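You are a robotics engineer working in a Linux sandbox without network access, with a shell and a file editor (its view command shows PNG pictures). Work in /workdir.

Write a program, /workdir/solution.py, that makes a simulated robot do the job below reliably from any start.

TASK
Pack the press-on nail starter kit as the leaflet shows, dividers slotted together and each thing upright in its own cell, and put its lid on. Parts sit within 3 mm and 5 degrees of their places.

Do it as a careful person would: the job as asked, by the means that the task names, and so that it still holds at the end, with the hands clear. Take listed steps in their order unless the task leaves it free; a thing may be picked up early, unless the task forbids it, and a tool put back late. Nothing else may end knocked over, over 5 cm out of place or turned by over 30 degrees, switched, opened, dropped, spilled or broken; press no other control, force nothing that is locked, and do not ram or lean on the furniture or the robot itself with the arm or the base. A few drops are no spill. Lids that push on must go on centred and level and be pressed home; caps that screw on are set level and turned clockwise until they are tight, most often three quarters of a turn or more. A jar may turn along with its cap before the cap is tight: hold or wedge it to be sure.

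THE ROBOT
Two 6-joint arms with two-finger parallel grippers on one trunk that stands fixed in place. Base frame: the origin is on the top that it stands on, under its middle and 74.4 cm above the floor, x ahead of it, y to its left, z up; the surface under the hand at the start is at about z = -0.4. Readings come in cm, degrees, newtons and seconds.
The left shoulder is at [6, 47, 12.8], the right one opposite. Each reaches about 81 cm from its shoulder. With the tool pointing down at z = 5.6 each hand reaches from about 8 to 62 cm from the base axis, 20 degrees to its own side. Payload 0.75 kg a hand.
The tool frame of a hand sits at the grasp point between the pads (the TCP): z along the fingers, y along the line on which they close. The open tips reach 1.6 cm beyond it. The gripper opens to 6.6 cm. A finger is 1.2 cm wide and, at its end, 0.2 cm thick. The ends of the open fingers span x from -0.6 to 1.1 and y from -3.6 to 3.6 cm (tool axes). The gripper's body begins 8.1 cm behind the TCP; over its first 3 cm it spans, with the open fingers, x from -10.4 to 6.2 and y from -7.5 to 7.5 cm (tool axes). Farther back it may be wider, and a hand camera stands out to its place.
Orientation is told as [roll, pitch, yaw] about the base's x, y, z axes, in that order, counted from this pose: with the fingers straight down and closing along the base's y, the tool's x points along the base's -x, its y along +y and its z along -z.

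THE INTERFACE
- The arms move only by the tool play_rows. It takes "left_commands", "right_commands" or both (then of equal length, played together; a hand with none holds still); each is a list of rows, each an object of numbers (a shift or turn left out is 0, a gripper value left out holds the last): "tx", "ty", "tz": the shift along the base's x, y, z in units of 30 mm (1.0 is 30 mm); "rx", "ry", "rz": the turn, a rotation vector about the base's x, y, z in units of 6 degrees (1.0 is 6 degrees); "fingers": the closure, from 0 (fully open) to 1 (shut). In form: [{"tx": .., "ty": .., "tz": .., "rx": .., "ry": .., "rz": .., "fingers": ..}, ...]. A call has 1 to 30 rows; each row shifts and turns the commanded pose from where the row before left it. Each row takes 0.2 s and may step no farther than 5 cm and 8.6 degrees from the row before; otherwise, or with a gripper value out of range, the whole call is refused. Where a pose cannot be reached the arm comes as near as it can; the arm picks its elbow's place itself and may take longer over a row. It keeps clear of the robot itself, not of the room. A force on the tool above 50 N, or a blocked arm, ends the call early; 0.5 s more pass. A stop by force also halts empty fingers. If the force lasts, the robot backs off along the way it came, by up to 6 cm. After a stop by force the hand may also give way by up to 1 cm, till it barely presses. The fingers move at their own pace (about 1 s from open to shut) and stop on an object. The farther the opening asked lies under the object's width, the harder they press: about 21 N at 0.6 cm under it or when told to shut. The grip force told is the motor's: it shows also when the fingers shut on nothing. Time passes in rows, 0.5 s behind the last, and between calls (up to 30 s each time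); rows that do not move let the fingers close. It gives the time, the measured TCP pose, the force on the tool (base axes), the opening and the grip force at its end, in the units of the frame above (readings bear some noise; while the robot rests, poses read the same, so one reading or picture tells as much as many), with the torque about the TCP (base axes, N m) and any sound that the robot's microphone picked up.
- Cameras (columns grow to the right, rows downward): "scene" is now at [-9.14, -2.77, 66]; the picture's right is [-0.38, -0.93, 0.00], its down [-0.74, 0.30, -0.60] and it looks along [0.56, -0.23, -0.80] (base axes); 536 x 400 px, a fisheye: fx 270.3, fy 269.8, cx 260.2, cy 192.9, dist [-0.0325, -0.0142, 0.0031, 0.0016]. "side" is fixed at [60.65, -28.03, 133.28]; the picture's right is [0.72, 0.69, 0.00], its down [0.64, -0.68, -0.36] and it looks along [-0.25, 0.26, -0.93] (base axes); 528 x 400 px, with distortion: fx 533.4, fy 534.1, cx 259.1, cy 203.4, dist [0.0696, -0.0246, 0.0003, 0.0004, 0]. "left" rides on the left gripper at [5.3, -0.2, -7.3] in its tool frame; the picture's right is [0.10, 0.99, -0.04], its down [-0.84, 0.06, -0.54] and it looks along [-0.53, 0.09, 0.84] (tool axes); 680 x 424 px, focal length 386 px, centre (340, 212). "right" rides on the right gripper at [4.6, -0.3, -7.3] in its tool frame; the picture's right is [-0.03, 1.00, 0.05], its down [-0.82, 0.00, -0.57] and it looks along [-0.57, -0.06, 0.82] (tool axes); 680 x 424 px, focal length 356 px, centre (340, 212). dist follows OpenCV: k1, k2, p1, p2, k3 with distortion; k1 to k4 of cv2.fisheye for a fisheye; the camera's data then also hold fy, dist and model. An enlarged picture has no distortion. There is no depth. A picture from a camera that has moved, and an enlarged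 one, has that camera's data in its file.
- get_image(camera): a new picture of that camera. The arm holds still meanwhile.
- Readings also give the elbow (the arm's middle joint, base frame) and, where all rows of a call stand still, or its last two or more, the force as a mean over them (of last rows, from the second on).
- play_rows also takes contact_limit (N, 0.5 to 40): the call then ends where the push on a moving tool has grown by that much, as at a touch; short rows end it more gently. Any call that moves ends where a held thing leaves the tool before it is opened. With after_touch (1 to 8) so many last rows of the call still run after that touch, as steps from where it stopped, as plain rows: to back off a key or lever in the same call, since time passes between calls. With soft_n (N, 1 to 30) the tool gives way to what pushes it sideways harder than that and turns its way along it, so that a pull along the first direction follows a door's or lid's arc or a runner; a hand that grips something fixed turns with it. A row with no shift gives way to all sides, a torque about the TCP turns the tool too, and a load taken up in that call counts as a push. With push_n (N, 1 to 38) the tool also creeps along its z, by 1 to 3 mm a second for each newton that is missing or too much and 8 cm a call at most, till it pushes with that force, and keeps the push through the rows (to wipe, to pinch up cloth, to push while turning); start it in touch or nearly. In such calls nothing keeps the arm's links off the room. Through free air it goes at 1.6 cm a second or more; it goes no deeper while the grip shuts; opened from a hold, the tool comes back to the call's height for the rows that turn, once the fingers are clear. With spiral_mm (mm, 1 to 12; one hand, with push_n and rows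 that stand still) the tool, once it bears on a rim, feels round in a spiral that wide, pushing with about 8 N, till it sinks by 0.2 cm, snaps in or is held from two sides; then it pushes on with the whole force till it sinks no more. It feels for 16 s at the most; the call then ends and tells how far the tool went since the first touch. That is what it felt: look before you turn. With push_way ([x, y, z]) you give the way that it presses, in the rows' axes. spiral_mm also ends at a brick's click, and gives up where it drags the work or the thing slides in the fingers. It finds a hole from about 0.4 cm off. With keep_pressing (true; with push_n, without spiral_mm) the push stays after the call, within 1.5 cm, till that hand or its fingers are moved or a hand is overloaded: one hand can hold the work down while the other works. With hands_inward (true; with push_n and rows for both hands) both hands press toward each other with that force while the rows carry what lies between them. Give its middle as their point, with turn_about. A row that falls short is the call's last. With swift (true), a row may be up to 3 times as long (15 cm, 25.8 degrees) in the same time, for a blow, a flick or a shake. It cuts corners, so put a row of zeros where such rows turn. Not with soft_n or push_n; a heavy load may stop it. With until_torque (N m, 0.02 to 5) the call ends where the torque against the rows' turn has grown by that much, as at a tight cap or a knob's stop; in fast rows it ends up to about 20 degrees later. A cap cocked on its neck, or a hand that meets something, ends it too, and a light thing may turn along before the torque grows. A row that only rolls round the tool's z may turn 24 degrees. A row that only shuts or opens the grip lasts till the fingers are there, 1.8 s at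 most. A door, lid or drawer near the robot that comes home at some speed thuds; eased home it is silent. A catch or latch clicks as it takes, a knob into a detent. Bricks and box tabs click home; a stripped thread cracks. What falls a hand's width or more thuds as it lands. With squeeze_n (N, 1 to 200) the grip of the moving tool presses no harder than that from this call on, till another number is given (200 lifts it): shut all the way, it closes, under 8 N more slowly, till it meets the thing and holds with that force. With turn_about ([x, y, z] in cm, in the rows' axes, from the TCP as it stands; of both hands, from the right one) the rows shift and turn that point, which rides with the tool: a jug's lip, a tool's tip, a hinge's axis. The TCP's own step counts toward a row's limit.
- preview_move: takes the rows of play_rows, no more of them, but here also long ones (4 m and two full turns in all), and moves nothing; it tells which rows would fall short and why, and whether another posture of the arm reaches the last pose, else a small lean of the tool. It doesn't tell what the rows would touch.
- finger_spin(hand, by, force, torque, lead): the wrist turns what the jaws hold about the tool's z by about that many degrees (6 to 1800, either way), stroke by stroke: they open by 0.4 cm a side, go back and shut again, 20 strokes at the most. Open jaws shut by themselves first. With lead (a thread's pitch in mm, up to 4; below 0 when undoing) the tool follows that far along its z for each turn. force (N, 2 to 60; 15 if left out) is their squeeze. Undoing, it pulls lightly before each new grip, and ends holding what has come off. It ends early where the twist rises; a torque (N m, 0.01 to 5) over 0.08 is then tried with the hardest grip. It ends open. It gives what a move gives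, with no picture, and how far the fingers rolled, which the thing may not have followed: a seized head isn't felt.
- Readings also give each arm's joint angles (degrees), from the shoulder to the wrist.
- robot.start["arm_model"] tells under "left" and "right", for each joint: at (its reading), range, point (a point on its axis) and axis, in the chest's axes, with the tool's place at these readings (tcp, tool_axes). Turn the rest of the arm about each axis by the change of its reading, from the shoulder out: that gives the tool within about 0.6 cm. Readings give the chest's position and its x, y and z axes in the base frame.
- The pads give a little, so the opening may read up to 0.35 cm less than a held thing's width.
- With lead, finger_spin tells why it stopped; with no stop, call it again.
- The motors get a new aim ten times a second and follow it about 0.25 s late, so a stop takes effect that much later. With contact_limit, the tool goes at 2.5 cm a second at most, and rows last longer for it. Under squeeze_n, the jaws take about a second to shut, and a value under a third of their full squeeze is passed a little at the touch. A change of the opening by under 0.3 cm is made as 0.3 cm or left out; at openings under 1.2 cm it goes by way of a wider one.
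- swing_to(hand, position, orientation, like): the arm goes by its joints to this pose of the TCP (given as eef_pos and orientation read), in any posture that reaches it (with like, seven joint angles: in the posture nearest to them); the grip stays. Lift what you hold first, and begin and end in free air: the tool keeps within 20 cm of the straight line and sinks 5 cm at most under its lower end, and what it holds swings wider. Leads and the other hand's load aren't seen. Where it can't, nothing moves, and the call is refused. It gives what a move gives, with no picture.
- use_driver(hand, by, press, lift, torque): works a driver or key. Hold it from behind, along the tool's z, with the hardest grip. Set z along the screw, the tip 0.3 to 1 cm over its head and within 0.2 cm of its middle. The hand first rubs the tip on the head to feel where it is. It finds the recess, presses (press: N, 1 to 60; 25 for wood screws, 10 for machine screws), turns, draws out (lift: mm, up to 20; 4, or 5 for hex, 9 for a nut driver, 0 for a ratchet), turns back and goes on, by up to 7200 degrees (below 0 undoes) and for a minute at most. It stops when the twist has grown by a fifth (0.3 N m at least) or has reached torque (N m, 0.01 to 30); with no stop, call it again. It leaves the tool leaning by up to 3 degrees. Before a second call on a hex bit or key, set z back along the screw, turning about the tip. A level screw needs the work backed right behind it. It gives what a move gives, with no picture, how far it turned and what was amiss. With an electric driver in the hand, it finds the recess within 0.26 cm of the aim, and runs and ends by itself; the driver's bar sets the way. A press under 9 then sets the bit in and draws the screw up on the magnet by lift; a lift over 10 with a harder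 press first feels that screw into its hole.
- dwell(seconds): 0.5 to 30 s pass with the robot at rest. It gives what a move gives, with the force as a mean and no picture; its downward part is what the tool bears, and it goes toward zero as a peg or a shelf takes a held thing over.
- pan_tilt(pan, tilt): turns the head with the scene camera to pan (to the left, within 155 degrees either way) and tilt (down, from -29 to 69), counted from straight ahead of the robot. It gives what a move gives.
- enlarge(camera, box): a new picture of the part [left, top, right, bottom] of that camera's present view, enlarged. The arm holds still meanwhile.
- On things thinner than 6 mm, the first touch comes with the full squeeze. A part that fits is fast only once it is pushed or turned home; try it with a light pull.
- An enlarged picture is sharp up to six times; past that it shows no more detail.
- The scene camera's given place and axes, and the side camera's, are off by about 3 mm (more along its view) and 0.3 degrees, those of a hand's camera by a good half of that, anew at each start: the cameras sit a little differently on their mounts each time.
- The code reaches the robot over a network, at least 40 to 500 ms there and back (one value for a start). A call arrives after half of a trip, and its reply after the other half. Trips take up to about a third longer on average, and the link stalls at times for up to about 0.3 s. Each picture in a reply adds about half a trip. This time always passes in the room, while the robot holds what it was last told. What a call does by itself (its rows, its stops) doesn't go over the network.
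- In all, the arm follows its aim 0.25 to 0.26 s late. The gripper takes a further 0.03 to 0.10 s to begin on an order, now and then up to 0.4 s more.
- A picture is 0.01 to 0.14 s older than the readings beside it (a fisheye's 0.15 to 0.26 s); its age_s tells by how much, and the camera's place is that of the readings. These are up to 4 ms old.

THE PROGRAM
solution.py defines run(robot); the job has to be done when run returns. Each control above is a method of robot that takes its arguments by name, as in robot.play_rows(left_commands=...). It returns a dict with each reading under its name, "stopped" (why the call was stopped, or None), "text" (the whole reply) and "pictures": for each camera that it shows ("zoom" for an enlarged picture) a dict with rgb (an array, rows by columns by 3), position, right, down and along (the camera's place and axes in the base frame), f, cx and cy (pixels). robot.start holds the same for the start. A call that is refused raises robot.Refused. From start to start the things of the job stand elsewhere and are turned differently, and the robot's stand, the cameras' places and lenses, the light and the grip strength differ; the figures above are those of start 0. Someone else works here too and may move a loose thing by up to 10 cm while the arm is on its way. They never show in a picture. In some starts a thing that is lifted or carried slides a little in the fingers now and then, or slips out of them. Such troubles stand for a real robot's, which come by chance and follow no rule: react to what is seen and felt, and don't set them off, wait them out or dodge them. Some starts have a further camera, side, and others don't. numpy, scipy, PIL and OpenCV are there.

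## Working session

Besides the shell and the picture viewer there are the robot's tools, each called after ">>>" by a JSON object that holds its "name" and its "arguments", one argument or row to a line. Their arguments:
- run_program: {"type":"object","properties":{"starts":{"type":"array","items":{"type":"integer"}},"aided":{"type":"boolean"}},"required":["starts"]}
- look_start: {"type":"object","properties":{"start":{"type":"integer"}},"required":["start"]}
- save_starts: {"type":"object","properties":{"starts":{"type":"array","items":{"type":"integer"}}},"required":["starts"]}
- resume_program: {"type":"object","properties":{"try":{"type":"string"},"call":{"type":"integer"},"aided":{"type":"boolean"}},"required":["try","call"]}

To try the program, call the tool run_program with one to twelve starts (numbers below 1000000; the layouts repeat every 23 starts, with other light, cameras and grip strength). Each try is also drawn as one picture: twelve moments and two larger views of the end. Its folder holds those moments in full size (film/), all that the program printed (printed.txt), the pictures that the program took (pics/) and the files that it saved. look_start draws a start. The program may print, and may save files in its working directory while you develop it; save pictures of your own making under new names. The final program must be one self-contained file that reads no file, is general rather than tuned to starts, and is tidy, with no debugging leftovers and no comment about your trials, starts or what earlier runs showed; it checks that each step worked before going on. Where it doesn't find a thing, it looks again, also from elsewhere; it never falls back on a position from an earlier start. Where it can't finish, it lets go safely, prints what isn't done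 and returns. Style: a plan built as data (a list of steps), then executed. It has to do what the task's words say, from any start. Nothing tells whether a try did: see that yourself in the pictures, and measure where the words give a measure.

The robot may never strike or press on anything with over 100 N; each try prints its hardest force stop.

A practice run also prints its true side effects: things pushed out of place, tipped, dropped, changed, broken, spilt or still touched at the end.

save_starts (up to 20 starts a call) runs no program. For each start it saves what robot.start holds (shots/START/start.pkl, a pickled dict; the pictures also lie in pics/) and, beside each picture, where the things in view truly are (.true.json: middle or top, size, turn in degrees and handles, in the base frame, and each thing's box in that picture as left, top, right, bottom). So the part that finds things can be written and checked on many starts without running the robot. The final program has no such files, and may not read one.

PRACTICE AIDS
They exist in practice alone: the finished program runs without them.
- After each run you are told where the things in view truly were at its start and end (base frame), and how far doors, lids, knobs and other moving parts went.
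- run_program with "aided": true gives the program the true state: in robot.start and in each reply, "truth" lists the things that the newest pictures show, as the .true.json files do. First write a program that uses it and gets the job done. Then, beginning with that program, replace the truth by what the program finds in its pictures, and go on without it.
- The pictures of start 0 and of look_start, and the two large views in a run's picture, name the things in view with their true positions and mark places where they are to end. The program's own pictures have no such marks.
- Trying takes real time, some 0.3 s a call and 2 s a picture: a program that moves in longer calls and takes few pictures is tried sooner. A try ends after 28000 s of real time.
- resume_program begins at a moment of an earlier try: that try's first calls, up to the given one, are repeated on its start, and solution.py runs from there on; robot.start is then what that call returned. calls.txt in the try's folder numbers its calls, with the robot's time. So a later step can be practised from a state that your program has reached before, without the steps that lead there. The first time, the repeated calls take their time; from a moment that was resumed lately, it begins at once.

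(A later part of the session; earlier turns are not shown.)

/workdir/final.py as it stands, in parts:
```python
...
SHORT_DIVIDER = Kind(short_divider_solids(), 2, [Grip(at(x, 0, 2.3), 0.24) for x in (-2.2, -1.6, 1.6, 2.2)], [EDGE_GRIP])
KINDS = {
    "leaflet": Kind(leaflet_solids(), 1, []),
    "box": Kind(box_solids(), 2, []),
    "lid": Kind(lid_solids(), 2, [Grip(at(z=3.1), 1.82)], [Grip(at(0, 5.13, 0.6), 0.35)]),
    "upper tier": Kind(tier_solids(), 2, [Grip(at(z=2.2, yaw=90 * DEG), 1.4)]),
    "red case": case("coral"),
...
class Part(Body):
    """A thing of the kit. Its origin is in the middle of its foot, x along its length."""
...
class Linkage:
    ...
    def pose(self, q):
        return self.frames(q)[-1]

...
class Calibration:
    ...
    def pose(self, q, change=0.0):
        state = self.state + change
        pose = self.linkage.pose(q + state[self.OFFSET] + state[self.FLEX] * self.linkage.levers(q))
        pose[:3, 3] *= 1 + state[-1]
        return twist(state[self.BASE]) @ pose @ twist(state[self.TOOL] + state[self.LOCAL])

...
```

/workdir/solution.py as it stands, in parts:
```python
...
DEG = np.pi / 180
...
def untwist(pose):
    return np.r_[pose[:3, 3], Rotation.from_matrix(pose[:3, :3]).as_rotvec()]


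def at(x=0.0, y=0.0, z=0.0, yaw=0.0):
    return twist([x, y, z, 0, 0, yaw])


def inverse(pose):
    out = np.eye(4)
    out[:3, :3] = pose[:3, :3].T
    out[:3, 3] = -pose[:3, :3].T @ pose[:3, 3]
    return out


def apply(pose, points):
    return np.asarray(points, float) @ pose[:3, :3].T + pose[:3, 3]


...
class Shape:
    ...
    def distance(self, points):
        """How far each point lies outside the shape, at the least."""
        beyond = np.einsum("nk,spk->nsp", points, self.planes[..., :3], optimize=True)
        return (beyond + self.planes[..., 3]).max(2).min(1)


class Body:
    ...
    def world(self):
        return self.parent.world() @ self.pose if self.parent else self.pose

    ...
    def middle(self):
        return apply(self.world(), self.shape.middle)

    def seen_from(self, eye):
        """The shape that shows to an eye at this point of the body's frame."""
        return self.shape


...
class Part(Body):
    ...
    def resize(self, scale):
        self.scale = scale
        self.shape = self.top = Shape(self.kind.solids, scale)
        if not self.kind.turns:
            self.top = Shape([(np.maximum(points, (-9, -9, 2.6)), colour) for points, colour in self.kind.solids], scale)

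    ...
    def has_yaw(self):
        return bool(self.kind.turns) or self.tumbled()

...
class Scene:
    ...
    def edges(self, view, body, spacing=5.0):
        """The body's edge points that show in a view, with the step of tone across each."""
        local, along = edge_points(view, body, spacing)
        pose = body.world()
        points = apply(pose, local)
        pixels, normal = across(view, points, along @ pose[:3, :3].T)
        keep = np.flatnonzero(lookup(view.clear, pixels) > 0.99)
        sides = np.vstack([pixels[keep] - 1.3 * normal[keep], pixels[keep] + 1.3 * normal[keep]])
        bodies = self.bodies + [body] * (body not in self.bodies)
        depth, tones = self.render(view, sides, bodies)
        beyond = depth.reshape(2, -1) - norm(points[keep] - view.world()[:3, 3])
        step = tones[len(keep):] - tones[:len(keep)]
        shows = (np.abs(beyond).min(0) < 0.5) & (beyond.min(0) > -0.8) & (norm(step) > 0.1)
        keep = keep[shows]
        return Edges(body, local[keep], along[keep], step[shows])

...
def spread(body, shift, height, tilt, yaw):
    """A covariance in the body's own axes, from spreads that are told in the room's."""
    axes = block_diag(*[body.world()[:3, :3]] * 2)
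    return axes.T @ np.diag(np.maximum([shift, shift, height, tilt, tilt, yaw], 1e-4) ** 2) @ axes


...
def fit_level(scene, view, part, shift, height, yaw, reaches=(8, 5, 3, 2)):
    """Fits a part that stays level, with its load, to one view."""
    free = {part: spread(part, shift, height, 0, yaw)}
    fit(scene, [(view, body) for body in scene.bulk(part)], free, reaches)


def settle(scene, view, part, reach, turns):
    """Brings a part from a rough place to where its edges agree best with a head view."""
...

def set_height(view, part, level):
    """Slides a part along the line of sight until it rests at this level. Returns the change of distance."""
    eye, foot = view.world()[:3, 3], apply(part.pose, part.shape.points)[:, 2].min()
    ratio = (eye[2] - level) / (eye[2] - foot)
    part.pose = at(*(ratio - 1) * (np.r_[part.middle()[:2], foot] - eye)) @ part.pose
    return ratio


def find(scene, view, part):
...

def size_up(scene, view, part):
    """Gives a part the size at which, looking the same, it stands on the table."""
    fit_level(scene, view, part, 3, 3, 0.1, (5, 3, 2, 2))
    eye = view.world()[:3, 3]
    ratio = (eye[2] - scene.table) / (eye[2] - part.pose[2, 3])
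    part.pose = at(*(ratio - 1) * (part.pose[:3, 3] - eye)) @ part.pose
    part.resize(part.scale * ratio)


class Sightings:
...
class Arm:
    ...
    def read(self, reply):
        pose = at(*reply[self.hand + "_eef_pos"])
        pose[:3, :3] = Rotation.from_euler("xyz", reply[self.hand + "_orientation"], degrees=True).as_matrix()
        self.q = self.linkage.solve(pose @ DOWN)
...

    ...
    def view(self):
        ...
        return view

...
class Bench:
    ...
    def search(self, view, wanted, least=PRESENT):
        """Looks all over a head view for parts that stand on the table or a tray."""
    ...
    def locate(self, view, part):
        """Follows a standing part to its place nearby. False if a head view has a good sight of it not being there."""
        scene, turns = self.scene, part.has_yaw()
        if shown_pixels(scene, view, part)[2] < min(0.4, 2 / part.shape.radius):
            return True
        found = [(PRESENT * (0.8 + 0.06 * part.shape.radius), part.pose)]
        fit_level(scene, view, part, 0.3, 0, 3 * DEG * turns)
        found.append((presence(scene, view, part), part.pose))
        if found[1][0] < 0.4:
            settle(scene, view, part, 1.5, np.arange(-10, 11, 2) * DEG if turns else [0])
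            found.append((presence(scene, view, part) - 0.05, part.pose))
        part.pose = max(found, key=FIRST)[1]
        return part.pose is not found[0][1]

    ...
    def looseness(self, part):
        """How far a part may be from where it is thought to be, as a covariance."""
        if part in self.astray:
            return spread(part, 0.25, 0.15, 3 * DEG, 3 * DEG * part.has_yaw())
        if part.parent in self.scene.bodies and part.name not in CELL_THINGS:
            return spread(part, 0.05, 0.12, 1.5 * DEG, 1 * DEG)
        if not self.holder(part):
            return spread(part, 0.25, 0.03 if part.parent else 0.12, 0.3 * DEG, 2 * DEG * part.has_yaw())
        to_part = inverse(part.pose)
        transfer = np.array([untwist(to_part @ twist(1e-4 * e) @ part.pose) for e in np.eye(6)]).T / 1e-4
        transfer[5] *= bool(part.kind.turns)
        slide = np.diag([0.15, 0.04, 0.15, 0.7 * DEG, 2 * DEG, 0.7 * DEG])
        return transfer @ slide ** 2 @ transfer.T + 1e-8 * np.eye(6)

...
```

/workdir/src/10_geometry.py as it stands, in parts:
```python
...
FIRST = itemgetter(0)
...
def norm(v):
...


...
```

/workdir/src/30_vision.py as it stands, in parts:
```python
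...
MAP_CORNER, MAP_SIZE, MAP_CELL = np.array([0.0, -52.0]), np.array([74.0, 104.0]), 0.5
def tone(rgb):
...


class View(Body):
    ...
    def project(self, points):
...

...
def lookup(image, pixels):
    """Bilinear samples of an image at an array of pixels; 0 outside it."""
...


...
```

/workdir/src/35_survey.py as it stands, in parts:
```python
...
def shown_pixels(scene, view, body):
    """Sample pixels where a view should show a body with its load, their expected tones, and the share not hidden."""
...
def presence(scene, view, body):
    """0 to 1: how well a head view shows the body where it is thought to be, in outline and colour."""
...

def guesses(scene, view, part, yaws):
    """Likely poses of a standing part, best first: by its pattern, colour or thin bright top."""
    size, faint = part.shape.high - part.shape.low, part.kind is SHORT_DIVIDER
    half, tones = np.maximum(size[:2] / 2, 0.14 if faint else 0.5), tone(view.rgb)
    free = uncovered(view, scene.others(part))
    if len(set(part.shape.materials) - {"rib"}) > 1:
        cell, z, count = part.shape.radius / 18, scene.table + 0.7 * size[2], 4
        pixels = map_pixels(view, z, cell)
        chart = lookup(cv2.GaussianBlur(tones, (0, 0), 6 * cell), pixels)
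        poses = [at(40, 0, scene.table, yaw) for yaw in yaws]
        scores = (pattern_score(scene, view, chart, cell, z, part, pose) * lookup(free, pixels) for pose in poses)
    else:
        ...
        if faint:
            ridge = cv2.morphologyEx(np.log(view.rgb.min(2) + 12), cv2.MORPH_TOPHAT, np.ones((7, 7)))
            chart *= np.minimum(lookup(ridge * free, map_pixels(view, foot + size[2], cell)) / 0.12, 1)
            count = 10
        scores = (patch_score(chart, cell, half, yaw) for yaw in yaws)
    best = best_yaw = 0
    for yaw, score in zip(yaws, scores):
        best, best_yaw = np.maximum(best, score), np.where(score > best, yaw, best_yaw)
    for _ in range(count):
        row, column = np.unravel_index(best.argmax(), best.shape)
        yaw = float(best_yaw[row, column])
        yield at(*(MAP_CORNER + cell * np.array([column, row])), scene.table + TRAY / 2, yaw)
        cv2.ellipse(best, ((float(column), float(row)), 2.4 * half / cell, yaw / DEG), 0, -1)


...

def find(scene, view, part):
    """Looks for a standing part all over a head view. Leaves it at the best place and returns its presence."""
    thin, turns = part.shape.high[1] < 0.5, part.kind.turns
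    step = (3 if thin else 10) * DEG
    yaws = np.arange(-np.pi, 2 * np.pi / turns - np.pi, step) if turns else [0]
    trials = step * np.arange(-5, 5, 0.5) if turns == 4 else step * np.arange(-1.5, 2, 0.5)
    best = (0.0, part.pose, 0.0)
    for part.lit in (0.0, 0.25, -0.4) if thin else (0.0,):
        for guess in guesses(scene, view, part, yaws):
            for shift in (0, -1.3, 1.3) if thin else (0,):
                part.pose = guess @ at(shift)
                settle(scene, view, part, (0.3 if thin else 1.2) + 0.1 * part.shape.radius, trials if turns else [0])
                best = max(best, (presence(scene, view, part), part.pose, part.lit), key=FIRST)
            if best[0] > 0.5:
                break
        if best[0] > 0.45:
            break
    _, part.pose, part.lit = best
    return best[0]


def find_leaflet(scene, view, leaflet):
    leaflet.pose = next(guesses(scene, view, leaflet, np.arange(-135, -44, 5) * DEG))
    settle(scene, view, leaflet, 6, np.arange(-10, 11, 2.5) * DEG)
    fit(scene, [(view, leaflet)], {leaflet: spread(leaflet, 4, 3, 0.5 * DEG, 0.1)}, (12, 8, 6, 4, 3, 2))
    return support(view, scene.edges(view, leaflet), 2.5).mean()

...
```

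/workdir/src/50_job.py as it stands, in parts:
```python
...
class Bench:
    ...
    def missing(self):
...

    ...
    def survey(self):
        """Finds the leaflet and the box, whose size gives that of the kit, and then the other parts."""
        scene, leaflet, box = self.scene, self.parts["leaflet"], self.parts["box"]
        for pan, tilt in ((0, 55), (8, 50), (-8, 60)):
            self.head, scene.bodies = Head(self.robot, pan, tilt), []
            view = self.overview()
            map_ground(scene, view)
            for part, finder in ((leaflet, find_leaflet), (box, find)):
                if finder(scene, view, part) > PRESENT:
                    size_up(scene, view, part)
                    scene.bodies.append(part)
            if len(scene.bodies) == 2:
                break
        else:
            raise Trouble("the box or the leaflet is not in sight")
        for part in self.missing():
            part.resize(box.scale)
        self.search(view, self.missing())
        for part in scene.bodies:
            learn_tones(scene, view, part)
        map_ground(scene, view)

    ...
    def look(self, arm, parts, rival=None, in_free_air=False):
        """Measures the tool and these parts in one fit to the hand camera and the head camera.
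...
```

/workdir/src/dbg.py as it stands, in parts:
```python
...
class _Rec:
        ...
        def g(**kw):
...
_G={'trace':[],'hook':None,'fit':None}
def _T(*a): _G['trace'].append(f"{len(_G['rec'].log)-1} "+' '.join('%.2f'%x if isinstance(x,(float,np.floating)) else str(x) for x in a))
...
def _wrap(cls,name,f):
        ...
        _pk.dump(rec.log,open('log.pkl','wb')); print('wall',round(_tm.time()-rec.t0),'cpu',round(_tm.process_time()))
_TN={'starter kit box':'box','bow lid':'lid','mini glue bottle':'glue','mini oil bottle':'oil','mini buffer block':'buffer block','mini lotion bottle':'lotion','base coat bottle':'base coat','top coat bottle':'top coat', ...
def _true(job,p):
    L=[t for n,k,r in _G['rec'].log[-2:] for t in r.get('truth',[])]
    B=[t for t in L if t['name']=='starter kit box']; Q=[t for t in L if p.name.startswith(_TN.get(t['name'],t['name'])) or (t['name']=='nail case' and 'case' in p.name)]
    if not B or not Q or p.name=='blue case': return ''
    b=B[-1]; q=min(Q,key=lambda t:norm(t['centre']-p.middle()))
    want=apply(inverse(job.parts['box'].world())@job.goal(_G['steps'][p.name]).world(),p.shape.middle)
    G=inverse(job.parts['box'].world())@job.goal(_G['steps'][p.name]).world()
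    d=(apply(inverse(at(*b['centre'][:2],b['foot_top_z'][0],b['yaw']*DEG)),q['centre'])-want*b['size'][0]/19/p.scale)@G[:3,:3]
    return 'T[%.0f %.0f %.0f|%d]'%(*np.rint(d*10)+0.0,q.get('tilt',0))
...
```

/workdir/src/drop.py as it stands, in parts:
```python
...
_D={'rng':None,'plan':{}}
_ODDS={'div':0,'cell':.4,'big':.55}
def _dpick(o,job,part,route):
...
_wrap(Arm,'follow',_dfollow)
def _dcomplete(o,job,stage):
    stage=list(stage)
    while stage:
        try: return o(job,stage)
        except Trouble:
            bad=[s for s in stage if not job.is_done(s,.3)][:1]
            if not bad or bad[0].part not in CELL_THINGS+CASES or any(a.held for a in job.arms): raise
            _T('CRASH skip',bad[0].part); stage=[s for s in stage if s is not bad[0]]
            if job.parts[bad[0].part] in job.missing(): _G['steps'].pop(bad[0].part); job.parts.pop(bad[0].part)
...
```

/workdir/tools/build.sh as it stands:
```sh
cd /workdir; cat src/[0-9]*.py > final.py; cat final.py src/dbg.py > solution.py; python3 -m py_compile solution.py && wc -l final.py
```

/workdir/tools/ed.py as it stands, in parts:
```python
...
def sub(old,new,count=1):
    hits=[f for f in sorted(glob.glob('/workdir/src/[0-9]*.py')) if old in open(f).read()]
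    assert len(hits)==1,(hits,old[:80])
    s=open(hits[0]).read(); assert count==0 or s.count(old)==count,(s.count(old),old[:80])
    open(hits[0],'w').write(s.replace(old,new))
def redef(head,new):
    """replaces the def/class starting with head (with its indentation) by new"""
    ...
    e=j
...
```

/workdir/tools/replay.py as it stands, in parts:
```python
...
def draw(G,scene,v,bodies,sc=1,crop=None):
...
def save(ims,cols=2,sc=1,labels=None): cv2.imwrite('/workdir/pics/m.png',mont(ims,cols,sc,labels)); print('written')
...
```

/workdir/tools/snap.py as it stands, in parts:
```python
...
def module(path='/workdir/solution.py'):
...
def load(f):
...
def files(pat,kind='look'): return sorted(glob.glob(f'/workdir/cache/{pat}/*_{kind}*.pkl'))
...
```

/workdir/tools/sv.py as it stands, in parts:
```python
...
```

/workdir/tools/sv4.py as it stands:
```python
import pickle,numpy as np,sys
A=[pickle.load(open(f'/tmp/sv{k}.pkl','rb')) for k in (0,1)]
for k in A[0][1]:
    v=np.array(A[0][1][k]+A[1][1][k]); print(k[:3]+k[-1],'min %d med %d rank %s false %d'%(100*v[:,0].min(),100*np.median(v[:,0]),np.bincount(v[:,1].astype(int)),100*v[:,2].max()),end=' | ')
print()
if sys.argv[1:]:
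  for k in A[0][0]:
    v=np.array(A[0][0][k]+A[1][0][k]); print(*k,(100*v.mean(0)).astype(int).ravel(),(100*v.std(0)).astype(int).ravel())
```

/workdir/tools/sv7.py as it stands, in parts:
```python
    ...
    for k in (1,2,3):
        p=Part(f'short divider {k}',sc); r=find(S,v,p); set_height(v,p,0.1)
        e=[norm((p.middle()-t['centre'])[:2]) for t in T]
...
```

```bash
cd /workdir && (python3 tools/snap.py runs/019_start35 & python3 tools/snap.py runs/019_start37; wait) ; sed -n '/^553 /,/^600 /p' runs/019_start35/trace.txt | cut -c1-120 | head -12; cat > tools/lk.py <<'EOF'
"""lk.py run call,call [scale] [views]: re-runs stored looks under the current code and draws them"""
import sys; sys.path.insert(0,'/workdir/tools')
from snap import *
m=module(); ims=[]; which=(sys.argv[4] if len(sys.argv)>4 else 'hand,head').split(',')
for c in sys.argv[2].split(','):
    d=load(glob.glob(f'/workdir/cache/{sys.argv[1]}/{int(c):04d}_look*')[0])
    try: d['job'].look(d['arm'],d['parts'],*d['a'],**d['k'])
    except m.Trouble: pass
    print(*m._G['trace'],d['parts'][0].pose[:3,3],d['job'].scene.table,sep=' ; ')
    ims+=[draw(vars(m),d['job'].scene,d[v],d['parts']) for v in which]
if float(sys.argv[3]): save(ims,2,float(sys.argv[3]))
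EOF
sh tools/build.sh; python3 tools/lk.py 019_start35 490,499,536,539 0.95 head
```

```text
553  look  box -/40 p30 upp 70/72 rel[-1 3 4|1 1 0]T[0 2 3|2]
556  look  box -/50 p29 upp 69/76 rel[0 1 14|1 0 0]T[1 2 12|2]
562  look  box -/61 p43 upp 69/74 rel[0 -1 1|0 0 1]T[0 1 -1|0]
563   letgo
568  look  box[-1 -1 2|-1 0 0] -/65 p54 upp 79/81 rel[0 0 0|0 0 0]T[0 0 -1|0] col[27, 46]
577 STOCK missing [] moved [] upp[0 -1 0|0 0 0]p0
577 STEP red case
577 pick left 0.74 tilt 0 (22 -3 yaw -88 bend 56) (34 7 yaw -64 bend 60)
580  look  red 59/70  col[32, 53]
585   grip 4.81
588  look  red[0 -1 0|0 2 -1] 50/32 
591  look  box -/68 p54 upp 69/77 red[0 0 -1|-1 1 0] 47/31 rel[-3 0 33|0 2 0]T[-3 2 30|1]
1994 final.py
490  look [-2 0 -3|0 0 0] box[4 4 -7|0 0 0] -/56 p39 upp 68/76 rel[-4 -4 28|0 0 0]T[-1 0 17|0] ; [34.81  2.64 -1.27] ; -0.5
499  look  box[2 4 0|0 0 0] -/71 p46 upp 69/75 rel[-3 -4 7|0 0 0]T[0 0 -1|0] ; [35.28  2.66 -1.27] ; -0.5
536  look  box -/70 p48 upp 72/78 rel[-1 -2 2|-1 1 1]T[0 0 -1|0] ; [36.19  2.93 -0.73] ; -0.5
539  look  box[0 0 2|0 0 0] -/32 p41 upp 69/67 rel[1 -1 7|0 0 0]T[2 1 6|1] ; [36.12  2.95 -0.58] ; -0.5
written
```

View /workdir/pics/m.png

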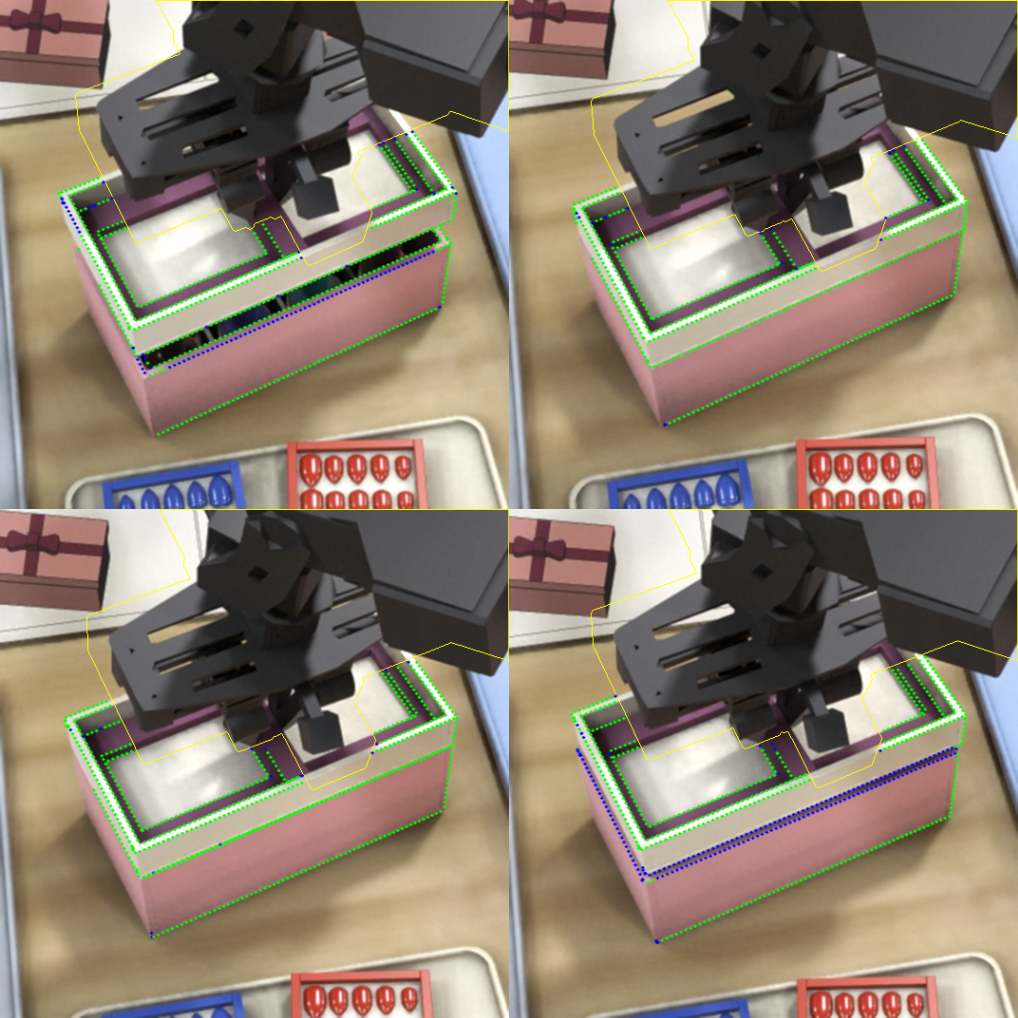

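```bash
cd /workdir && cat > tools/rg2.py <<'EOF'
"""rg2.py solution pattern: estimate minus truth (mm) for stored looks whose name holds the pattern; the box's height is chained"""
import sys,re; sys.path.insert(0,'/workdir/tools')
from snap import *
m=module(sys.argv[1]); m._i=lambda P:'[%.2f %.2f %.2f|%.1f %.1f %.1f]'%(*m.untwist(P)[:3]*10,*m.untwist(P)[3:]/m.DEG); A=[]
for pat in sorted(os.listdir('/workdir/cache')):
  out=[]; z=None
  for f in files(pat):
    if not re.search(sys.argv[2],f): continue
    d=load(f); b=d['job'].parts['box']
    if z is not None: b.pose=b.pose.copy(); e=d['head'].pose[:3,3]; b.pose[:3,3]=e+(b.pose[:3,3]-e)*(z-e[2])/(b.pose[2,3]-e[2])
    try: d['job'].look(d['arm'],d['parts'],*d['a'],**d['k'])
    except m.Trouble: out.append('T'); continue
    z=b.pose[2,3]; q=re.search(r'rel\[(\S+) (\S+) (\S+)\|.*T\[(\S+) (\S+) (\S+)\|',' ; '.join(m._G['trace']))
    if q: v=np.array([float(x) for x in q.groups()]); A.append(v[:3]-v[3:]); out.append('%.0f %.0f %.0f'%tuple(np.rint(A[-1])+0.0))
  if out and len(sys.argv)>3: print(pat,' | '.join(out))
A=np.array(A); print(sys.argv[1],len(A),np.sqrt((A**2).mean(0)),np.abs(A).max(0))
EOF
cp solution.py /tmp/v0.py; cd tools; cat > e10.py <<'EOF'
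from ed import *
sub('''            return spread(part, 0.25, 0.03 if part.parent else 0.12, 0.3 * DEG, 2 * DEG * part.has_yaw())
''','''            # The fuller the box, the more often its height has been measured.
            doubt = 0.25 if part.parent else 1 / len(self.scene.load(part))
            return spread(part, 0.25, 0.12 * doubt, 0.3 * DEG * doubt, 2 * DEG * part.has_yaw())
''')
EOF
python3 e10.py; cd ..; sh tools/build.sh; cp solution.py /tmp/v1.py; cd tools; cat > e10.py <<'EOF'
from ed import *
sub('''        keep = keep[shows]
''','''        for other in self.bodies:
            if other.parent and not other.parent.shape and other is not body:
                shows &= ~other.shades(points[keep])
        keep = keep[shows]
''')
sub('''    def seen_from(self, eye):
        """The shape that''','''    def shades(self, points):
        """Which points lie in the dark close under the body."""
        x, y, z = apply(inverse(self.world()), points).T
        length, width, _ = self.shape.high
        return (abs(x) < length + 0.5) & (abs(y) < width + 0.5) & (abs(z) < 2 * width - 6)

    def seen_from(self, eye):
        """The shape that''')
EOF
python3 e10.py; cd ..; sh tools/build.sh; (python3 tools/rg2.py /tmp/v0.py 'held._(upp|lid)'; python3 tools/rg2.py /tmp/v1.py 'held._(upp|lid)' v) > /tmp/a.txt & python3 tools/rg2.py solution.py 'held._(upp|lid)' v; wait; cat /tmp/a.txt
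```

```text
1996 final.py
2005 final.py
015_start2 -1 -1 0 | -1 -1 -1 | 1 0 -1 | 0 0 -1
015_start3 0 -1 2 | 0 0 0 | 1 -1 1 | 1 0 0
015_start7 1 0 0 | 1 0 0 | T | T | T | T | T | T | T | T | T | T | T | T | T | T | T | T | T | T | T | T | T | T | T | T | T | T | T | T | T | T | T | T | T | T | T | T | T | T | T | T | T | T | T | T | T | T | T | T | T | T | T | T | T | T | T | T | T | T | T | T | T | T | T
016_start1 0 1 0 | 0 0 -1
016_start5 0 0 1 | 0 0 2
019_start35 0 0 3 | 0 -1 1 | 0 -1 1 | 0 -2 1 | 1 -1 3 | 0 -1 1 | -1 -2 1 | 0 0 1 | 1 0 1 | -1 0 0 | -1 0 2 | 0 -1 1 | 0 -2 3 | 0 -1 -1
019_start37 T | T | 3 -7 0 | T
solution.py 29 [0.85 1.55 1.36] [3.49 7.00 3.47]
/tmp/v0.py 31 [2.81 4.17 7.57] [ 6.10  8.94 16.40]
015_start2 -1 0 0 | 0 0 -1 | 0 0 -1 | 0 0 -1
015_start3 0 0 2 | 0 -1 0 | 1 -1 1 | 0 -1 0
015_start7 1 1 0 | 1 0 0 | T | T | T | T | T | T | T | T | T | T | T | T | T | T | T | T | T | T | T | T | T | T | T | T | T | T | T | T | T | T | T | T | T | T | T | T | T | T | T | T | T | T | T | T | T | T | T | T | T | T | T | T | T | T | T | T | T | T | T | T | T | T | T
016_start1 0 1 0 | 0 0 -1
016_start5 0 0 1 | 1 -1 2
019_start35 -3 -4 11 | -3 -4 8 | -3 -5 8 | -3 -6 8 | -2 -5 10 | -3 -5 8 | -1 -2 1 | -1 0 1 | 0 0 2 | -1 1 1 | T | 0 -1 2 | 0 -2 4 | 0 -2 -1
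019_start37 -1 1 1 | 1 -1 0 | 1 -1 0 | 0 -1 0
/tmp/v1.py 31 [1.39 2.31 4.08] [ 3.31  5.60 10.75]
```

```bash
cd /workdir/tools; cat > e10.py <<'EOF'
from ed import *
sub('''        for other in self.bodies:
            if other.parent and not other.parent.shape and other is not body:
                shows &= ~other.shades(points[keep])
''','')
redef('    def shades(','')
sub('''            settle(scene, view, part, 1.5, np.arange(-10, 11, 2) * DEG if turns else [0])
''','''            level = part.foot()
            settle(scene, view, part, 1.5, np.arange(-10, 11, 2) * DEG if turns else [0])
            set_height(view, part, level)
            fit_level(scene, view, part, 0.3, 0, 3 * DEG * turns)
''')
redef('def set_height(','''
def set_height(view, part, level):
    """Slides a part along the line of sight until it rests at this level. Returns the change of distance."""
    eye = view.world()[:3, 3]
    ratio = (eye[2] - level) / (eye[2] - part.foot())
    part.pose = at(*(ratio - 1) * (np.r_[part.middle()[:2], part.foot()] - eye)) @ part.pose
    return ratio
''')
redef('def size_up(','''
def size_up(scene, view, part):
    """Gives a part the size at which, looking the same, it stands on the table."""
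    fit_level(scene, view, part, 3, 3, 0.1, (5, 3, 2, 2))
    eye = view.world()[:3, 3]
    ratio = (eye[2] - scene.table) / (eye[2] - part.pose[2, 3])
    part.pose = at(*(ratio - 1) * (part.pose[:3, 3] - eye)) @ part.pose
    part.resize(part.scale * ratio)
''')
sub(''' Returns the change of distance."""''','"""')
sub('''part.foot()] - eye)) @ part.pose
    return ratio
''','''part.foot()] - eye)) @ part.pose
''')
sub('''    def seen_from(self, eye):
        """The shape that''','''    def points(self):
        return apply(self.world(), self.shape.points)

    def foot(self):
        return self.points()[:, 2].min()

    def seen_from(self, eye):
        """The shape that''')
import re,glob
for f in glob.glob('/workdir/src/[0-9]*.py'):
    s=open(f).read(); t=re.sub(r'apply\((body|other|part)\.world\(\), \1\.shape\.points\)',r'\1.points()',s)
    if t!=s: open(f,'w').write(t); print(f)
EOF
python3 e10.py; cd ..; sh tools/build.sh; for f in cache/015_start7/*; do n=$(basename $f | cut -c1-4); [ $n -gt 790 ] && rm $f; done; python3 tools/rg2.py solution.py 'held._(upp|lid)' v; for r in runs/01[679]*; do grep -E ' box[^ ]*( [-0-9|]+)*\]? -/' $r/trace.txt | grep -oE ' p[0-9]+' | tr -d ' p' | sort -n | head -1; done | tr '\n' ' '
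```

```text
/workdir/src/50_job.py
/workdir/src/35_survey.py
/workdir/src/45_plan.py
2004 final.py
015_start2 -1 0 0 | 0 0 -1 | 0 0 -1 | 0 0 -1
015_start3 0 0 2 | 0 -1 0 | 1 -1 1 | 0 -1 0
015_start7 1 1 0 | 1 0 0
016_start1 0 1 0 | 0 0 -1
016_start5 0 0 1 | 1 -1 2
019_start35 0 1 3 | 0 -1 1 | 0 -1 1 | 0 -2 1 | 1 -1 3 | 0 -1 1 | T | 0 0 1 | 0 0 1 | 0 1 0 | -1 0 2 | 0 -1 1 | 0 -2 3 | 0 -1 -1
019_start37 -1 1 1 | 1 -1 0 | 1 -1 0 | 0 -1 0
solution.py 31 [0.53 0.88 1.32] [1.09 1.73 3.47]
48 56 54 38 40 47 47 41 43 29 44 46 29 8 40 31 58 44 46 27 46 27 
```

```bash
cd /workdir/tools; cat > e10.py <<'EOF'
from ed import *
redef('def find(scene','''
def find(scene, view, part):
    """Looks for a standing part all over a head view, the nearer to its last place the better.

    Leaves it at the best place and returns its presence there.
    """
    thin, turns = part.shape.high[1] < 0.5, part.kind.turns
    step = (3 if thin else 10) * DEG
    yaws = np.arange(-np.pi, 2 * np.pi / turns - np.pi, step) if turns else [0]
    trials = step * np.arange(-5, 5, 0.5) if turns == 4 else step * np.arange(-1.5, 2, 0.5)
    best, last_place = (0.0, 0.0, part.pose, 0.0), part.middle()
    for part.lit in (0.0, 0.25, -0.4) if thin else (0.0,):
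        for guess in guesses(scene, view, part, yaws):
            for shift in (0, -1.3, 1.3) if thin else (0,):
                part.pose = guess @ at(shift)
                settle(scene, view, part, (0.3 if thin else 1.2) + 0.1 * part.shape.radius, trials if turns else [0])
                shown = presence(scene, view, part)
                nearness = np.interp(norm(part.middle() - last_place), (16, 26), (1, 0.5 if thin else 1))
                best = max(best, (shown * nearness, shown, part.pose, part.lit), key=FIRST)
            if best[0] > 0.5:
                break
        if best[0] > 0.45:
            break
    _, shown, part.pose, part.lit = best
    return shown
''')
sub('''    size, faint = part.shape.high - part.shape.low, part.kind is SHORT_DIVIDER
''','''    size, faint = part.shape.high - part.shape.low, part.kind is SHORT_DIVIDER and part.lit >= 0
''')
sub('''        self.search(view, self.missing())
        for part in scene.bodies:
''','''        self.search(view, [part for part in self.missing() if part.kind is not SHORT_DIVIDER])
        for part in self.missing():
            part.pose = self.parts["long divider"].pose
        self.search(view, self.missing())
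        for part in scene.bodies:
''')
EOF
python3 e10.py; cd ..; sed -i "s/sc); r=find(S,v,p)/sc); p.pose=[b for b in S.bodies if 'long' in b.name][0].pose; r=find(S,v,p)/" tools/sv7.py; time (python3 tools/sv7.py 0 & python3 tools/sv7.py 1; wait)
```

```text
016_start0 66 53 38
017_start11 47 37 37
017_start17 52 49 35
017_start20 54 50 29!e1 miss p19 g0:0.4
015_start2 59 51 50!e26 miss p46 g1:0.3
016_start1 61 60 15!e12 miss p17 g3:13.0
017_start12 49 40 30
019_start22 55 58 34!e15 miss p21 g2:0.2
019_start35 48 47 39
real	1m52.274s
user	3m15.446s
sys	0m8.129s
```

```bash
cd /workdir; cat > tools/sv8.py <<'EOF'
from sv import *
ims=[]
for a in sys.argv[1:]:
    S,v,sc,T=pickle.load(open(f'/workdir/cache/sd_{a}.pkl','rb'))
    for b in S.bodies: b.kind=KINDS[b.name]
    def crop(p):
        c=v.project(p.middle()).astype(int)*2; im=cv2.copyMakeBorder(draw(S,v,[p],2,False),200,200,200,200,0); ims.append(im[c[1]+110:c[1]+290,c[0]+50:c[0]+350])
    for k in (1,2,3):
        p=Part(f'short divider {k}',sc); p.pose=[b for b in S.bodies if 'long' in b.name][0].pose; r=find(S,v,p); z=p.foot(); set_height(v,p,0.1)
        e=[norm((p.middle()-t['centre'])[:2]) for t in T]
        if min(e)<1.1: T.pop(int(np.argmin(e))); S.bodies.append(p)
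    crop(p); print(a,r,p.lit,p.middle(),z)
    for t in T: p.lit=0; p.pose=at(*t['centre'][:2],0.1,t['yaw']*DEG); settle(S,v,p,.9,[0])
    crop(p)
save(ims,4)
EOF
python3 tools/sv8.py 017_start20 015_start2 016_start1 019_start22 017_start12 017_start17
```

```text
017_start20 0.29911755869648254 0.0 [ 21.84  18.92   1.65] -0.1984189144138523
015_start2 0.5024759378466239 0.25 [ 21.85   0.55   1.61] -0.19929138343672342
016_start1 0.15624890664503815 0.25 [ 22.03  10.13   1.64] -0.19826807810496133
019_start22 0.34905495747887344 0.25 [ 22.26   7.03   1.57] -0.20100883745310918
017_start12 0.309999876724708 0.0 [ 24.59  22.77   1.60] -0.20032629603778074
017_start17 0.3515491165453773 0.0 [ 18.78  17.73   1.62] -0.1933897880948808
written
```

View /workdir/pics/m.png

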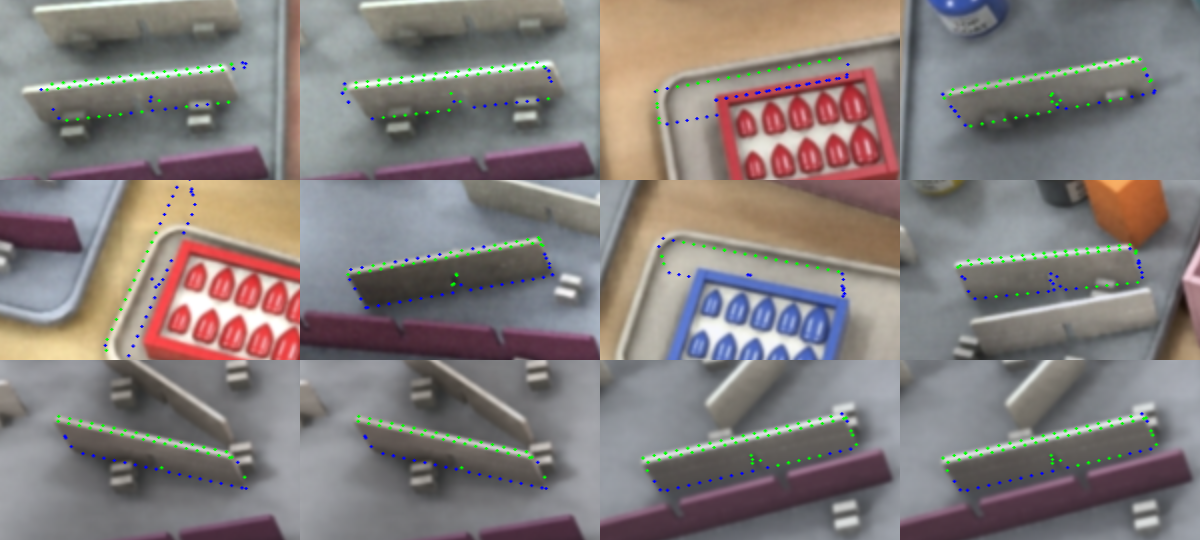

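```bash
cd /workdir/tools; cat > e10.py <<'EOF'
from ed import *
sub('(0.0, 0.25, -0.4) if thin','(0.0, -0.3, -0.65) if thin')
sub('part.lit >= 0','part.lit > -0.5')
EOF
python3 e10.py; cd ..; time (python3 tools/sv7.py 0 & python3 tools/sv7.py 1; wait); cd tools; python3 - <<'EOF'
from sv import *
print(*['%s:%.0f'%(f.split('start')[1][:-4],1000*((d:=pickle.load(open(f,'rb')))[2]/(max(d[3][0]['size'])/8.84)-1)) for f in sorted(glob.glob('/workdir/cache/sd_*.pkl'))])
EOF
```

```text
017_start11 47 37 37
016_start1 61 60 19!e20 miss p17 g3:13.0
017_start14 70 43 33
2:-10 3:0 7:-12 0:2 1:1 10:-1 4:3 5:-12 6:-7 8:-8 9:-17 11:-5 12:-7 13:-11 14:-12 15:12 16:-3 17:-4 18:-1 20:-4 21:-10 19:15 22:-10 34:0 35:-12 36:1 37:-10
real	1m45.920s
user	3m10.985s
sys	0m8.619s
```

```bash
cd /workdir/tools; python3 - <<'EOF'
from sv import *
S,v,sc,T=pickle.load(open(f'/workdir/cache/sd_016_start1.pkl','rb'))
for b in S.bodies: b.kind=KINDS[b.name]
t=min(T,key=lambda t:t['centre'][0]); p=Part('short divider 1',sc)
for p.lit in (-.3,-.65,-.9):
    G=[round(norm(g[:2,3]-t['centre'][:2])) for g in guesses(S,v,p,np.arange(-np.pi,0,3*DEG))]
    p.pose=at(*t['centre'][:2],0.1,t['yaw']*DEG); settle(S,v,p,.9,[0]); px,tn,_=shown_pixels(S,v,p); print(G,presence(S,v,p),np.median(tone(lookup(v.rgb,px))-tn,0))
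EOF
```

```text
[11, 5, 77, 29, 33, 13, 7, 75, 75, 78] 0.42303516594084095 [-0.29  0.01  0.02]
[32, 84, 83, 11] 0.5252050981430217 [ 0.01  0.01  0.02]
[32, 84, 83, 11] 0.4250469501889029 [ 0.26  0.01  0.02]
```

```bash
cd /workdir/tools; cat > e10.py <<'EOF'
from ed import *
sub('''def guesses(scene, view, part, yaws):
    """Likely poses of a standing part, best first: by its pattern, colour or thin bright top."""
''','''def nearness(places, near):
    return np.interp(norm(places - near), (16, 26, 50), (1, 0.5, 0.3)) if near is not None else 1


def guesses(scene, view, part, yaws, near=None):
    """Likely poses of a standing part, best first: by its pattern, colour or thin bright top."""
''')
sub('''    for _ in range(count):
        row, column''','''    best *= nearness(MAP_CORNER + cell * np.dstack(np.indices(best.shape)[::-1]), near)
    for _ in range(count):
        row, column''')
sub('''    """Looks for a standing part all over a head view, the nearer to its last place the better.

    Leaves it at the best place and returns its presence there.
''','''    """Looks for a standing part all over a head view. Leaves it at the best place and returns its presence.

    A thin part is easily mistaken for a rim, so places near its last one are preferred.
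''')
sub('''    best, last_place = (0.0, 0.0, part.pose, 0.0), part.middle()
''','''    best, near = (0.0, 0.0, part.pose, 0.0), part.middle()[:2] if thin else None
''')
sub('guess in guesses(scene, view, part, yaws):','guess in guesses(scene, view, part, yaws, near):')
sub('''                nearness = np.interp(norm(part.middle() - last_place), (16, 26), (1, 0.5 if thin else 1))
                best = max(best, (shown * nearness, shown, part.pose, part.lit), key=FIRST)
''','''                best = max(best, (shown * nearness(part.middle()[:2], near), shown, part.pose, part.lit), key=FIRST)
''')
EOF
python3 e10.py; cd ..; sed -i "s/^    E={}/    T=[r for n,k,r in pickle.load(open(d+'\/log.pkl','rb')) if n=='enlarge'][2].get('truth'); E={}/" tools/sv3.py; time (python3 tools/sv3.py /tmp/sv0.pkl runs/019_* runs/016_* runs/007_start{4,9} & python3 tools/sv3.py /tmp/sv1.pkl runs/017_* runs/015_* runs/007_start1[156]; wait); python3 tools/sv4.py
```

```text
19 {'upper tier3': array([-0.25, -0.90, -0.05]), 'lid6': array([-0.05, -0.96, -0.08])} []
35 {'upper tier3': array([-0.23,  0.50,  0.05]), 'lid6': array([-0.09,  0.50,  0.01])} []
9 {'upper tier3': array([ 0.41,  0.47, -0.03]), 'lid6': array([ 0.57,  0.32,  0.03])} []
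9 {'upper tier3': array([ 0.42,  0.48, -0.03]), 'lid6': array([ 0.57,  0.32,  0.03])} []
13 {'upper tier3': array([ 0.01,  0.45,  0.02])} []
14 {'short divider4': array([ 0.05, -0.84,  0.01])} []
15 {'upper tier3': array([ 0.16, -0.62,  0.01]), 'lid6': array([ 0.40, -0.59, -0.01])} []
15 {'upper tier3': array([ 0.14, -0.63,  0.01]), 'lid6': array([ 0.34, -0.61, -0.01])} []
boxx min 29 med 47 rank [26  6] false 17 | lidd min 32 med 63 rank [32] false 11 | uppr min 47 med 67 rank [32] false 16 | rede min 28 med 45 rank [32] false 11 | blue min 38 med 46 rank [32] false 7 | lonr min 44 med 54 rank [7 8 6 3 0 2 3 1 0 1 0 0 0 0 0 0 0 0 1] false 51 | bufk min 24 med 54 rank [21  2  3  6] false 20 | glue min 23 med 43 rank [17  6  5  4] false 13 | oill min 30 med 46 rank [15  7  7  3] false 8 | lotn min 28 med 47 rank [14  8  7  3] false 13 | bast min 31 med 49 rank [22  7  1  2] false 11 | topt min 45 med 50 rank [24  3  5] false 9 | remr min 36 med 46 rank [13  7  8  4] false 10 | glir min 34 med 52 rank [24  4  4] false 12 | sho1 min 47 med 59 rank [20  2  2  4  0  0  1  0  0  0  0  1  0  1  0  0  0  0  0  0  0  0  0  0
  0  0  0  0  0  0  0  0  0  0  0  0  1] false 46 | sho2 min 37 med 56 rank [14  6  0  6  0  1  1  0  0  0  0  0  0  0  0  0  0  0  0  1  0  0  0  0
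  0  0  0  0  0  0  0  0  0  2  0  0  0  1] false 51 | sho3 min 33 med 49 rank [15  5  3  0  0  0  0  0  0  0  0  0  0  0  1  0  0  0  0  0  0  0  0  1
  0  1  0  0  0  0  1  0  0  0  2  1  1  0  0  0  0  0  0  0  0  0  0  0
  0  0  0  0  0  0  0  0  0  0  1] false 40 | 
real	5m55.064s
user	11m3.391s
sys	0m12.131s
```

```bash
cd /workdir; cat > tools/end.py <<'EOF'
"""end.py runs/X...: true offsets (mm) from the goals at the end of aided runs; worst three"""
import pickle,sys,numpy as np
C=['glue','oil','buffer','lotion','base coat','top coat','remover','glitter']
G={n:[((k%4-1.5)*4.6,2.3-4.6*(k//4),.4)] for k,n in enumerate(C)}
G.update({'long':[(0,0,.4)],'short':[(x,0,.4) for x in(-4.6,0,4.6)],'upper':[(0,0,6.15)],'nail case':[(-4.55,0,6.95),(4.55,0,6.95)],'lid':[(0,0,7.5)]})
for d in sys.argv[1:]:
    L=pickle.load(open(d+'/log.pkl','rb')); E={}; b0=[t for t in L[0][2]['truth'] if 'kit box' in t['name']][0]
    for n,k,r in L[-130:]:
        T=r.get('truth',[]); B=[t for t in T if 'kit box' in t['name']]
        if not B: continue
        b=B[0]; s=b['size'][0]/19; F={k:t for t in T for k in C if k in t['name']}; a=np.radians(b['yaw']%180-180); R=np.array([[np.cos(a),-np.sin(a),0],[np.sin(a),np.cos(a),0],[0,0,1]])
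        for t in T:
            for g in G:
                if g in t['name']:
                    p=(np.r_[t['centre'][:2],t['foot_top_z'][0]]-np.r_[b['centre'][:2],b['foot_top_z'][0]])@R; e=[10*np.linalg.norm(p-s*np.array(q)) for q in G[g]]
                    E[g[:3]+str(np.argmin(e))]=(min(e),t.get('tilt',0),abs((t['yaw']-b['yaw']+45)%90-45)*(g not in C or g=='buffer'))
    w=sorted(E,key=lambda k:-E[k][0])[:3]
    print(d[5:],len(E),*['%s %.1f'%(k,E[k][0]) for k in w],'tilt',max(e[1] for e in E.values()),'yaw',max(e[2] for e in E.values()),'box moved %.1f'%np.linalg.norm(np.subtract(b['centre'],b0['centre'])))
EOF
python3 tools/end.py runs/019_*; sh tools/build.sh; python3 - <<'EOF'
s=open('/workdir/src/drop.py').read()
s=s[:s.index('def _dcomplete')].replace("{'div':0,'cell':.4,'big':.55}","{'div':.35,'cell':.2,'big':.4}")
open('/workdir/src/drop.py','w').write(s)
s=open('/workdir/src/dbg.py').read()
s+='''def _ho(o,job,part,route):
    _T('TROUBLE handover'); return o(job,part,route)
_wrap(Job,'hand_over',_ho)
'''
open('/workdir/src/dbg.py','w').write(s)
EOF
sh tools/build.sh; cat src/drop.py >> solution.py
```

```text
019_start19 15 rem0 1.8 top0 1.7 bas0 1.6 tilt 0 yaw 1.0 box moved 0.4
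019_start22 13 lot0 395.5 gli0 372.8 lid0 304.9 tilt 0 yaw 26.0 box moved 0.0
019_start34 16 nai1 132.6 glu0 2.4 nai0 2.0 tilt 0 yaw 12.0 box moved 1.2
019_start35 15 buf0 2.4 bas0 2.1 lot0 1.5 tilt 0 yaw 1.0 box moved 3.2
019_start36 15 nai0 2.2 upp0 1.4 oil0 1.2 tilt 0 yaw 1.0 box moved 0.4
019_start37 16 nai1 136.2 glu0 2.1 buf0 1.7 tilt 0 yaw 20.0 box moved 1.6
2016 final.py
2016 final.py
```

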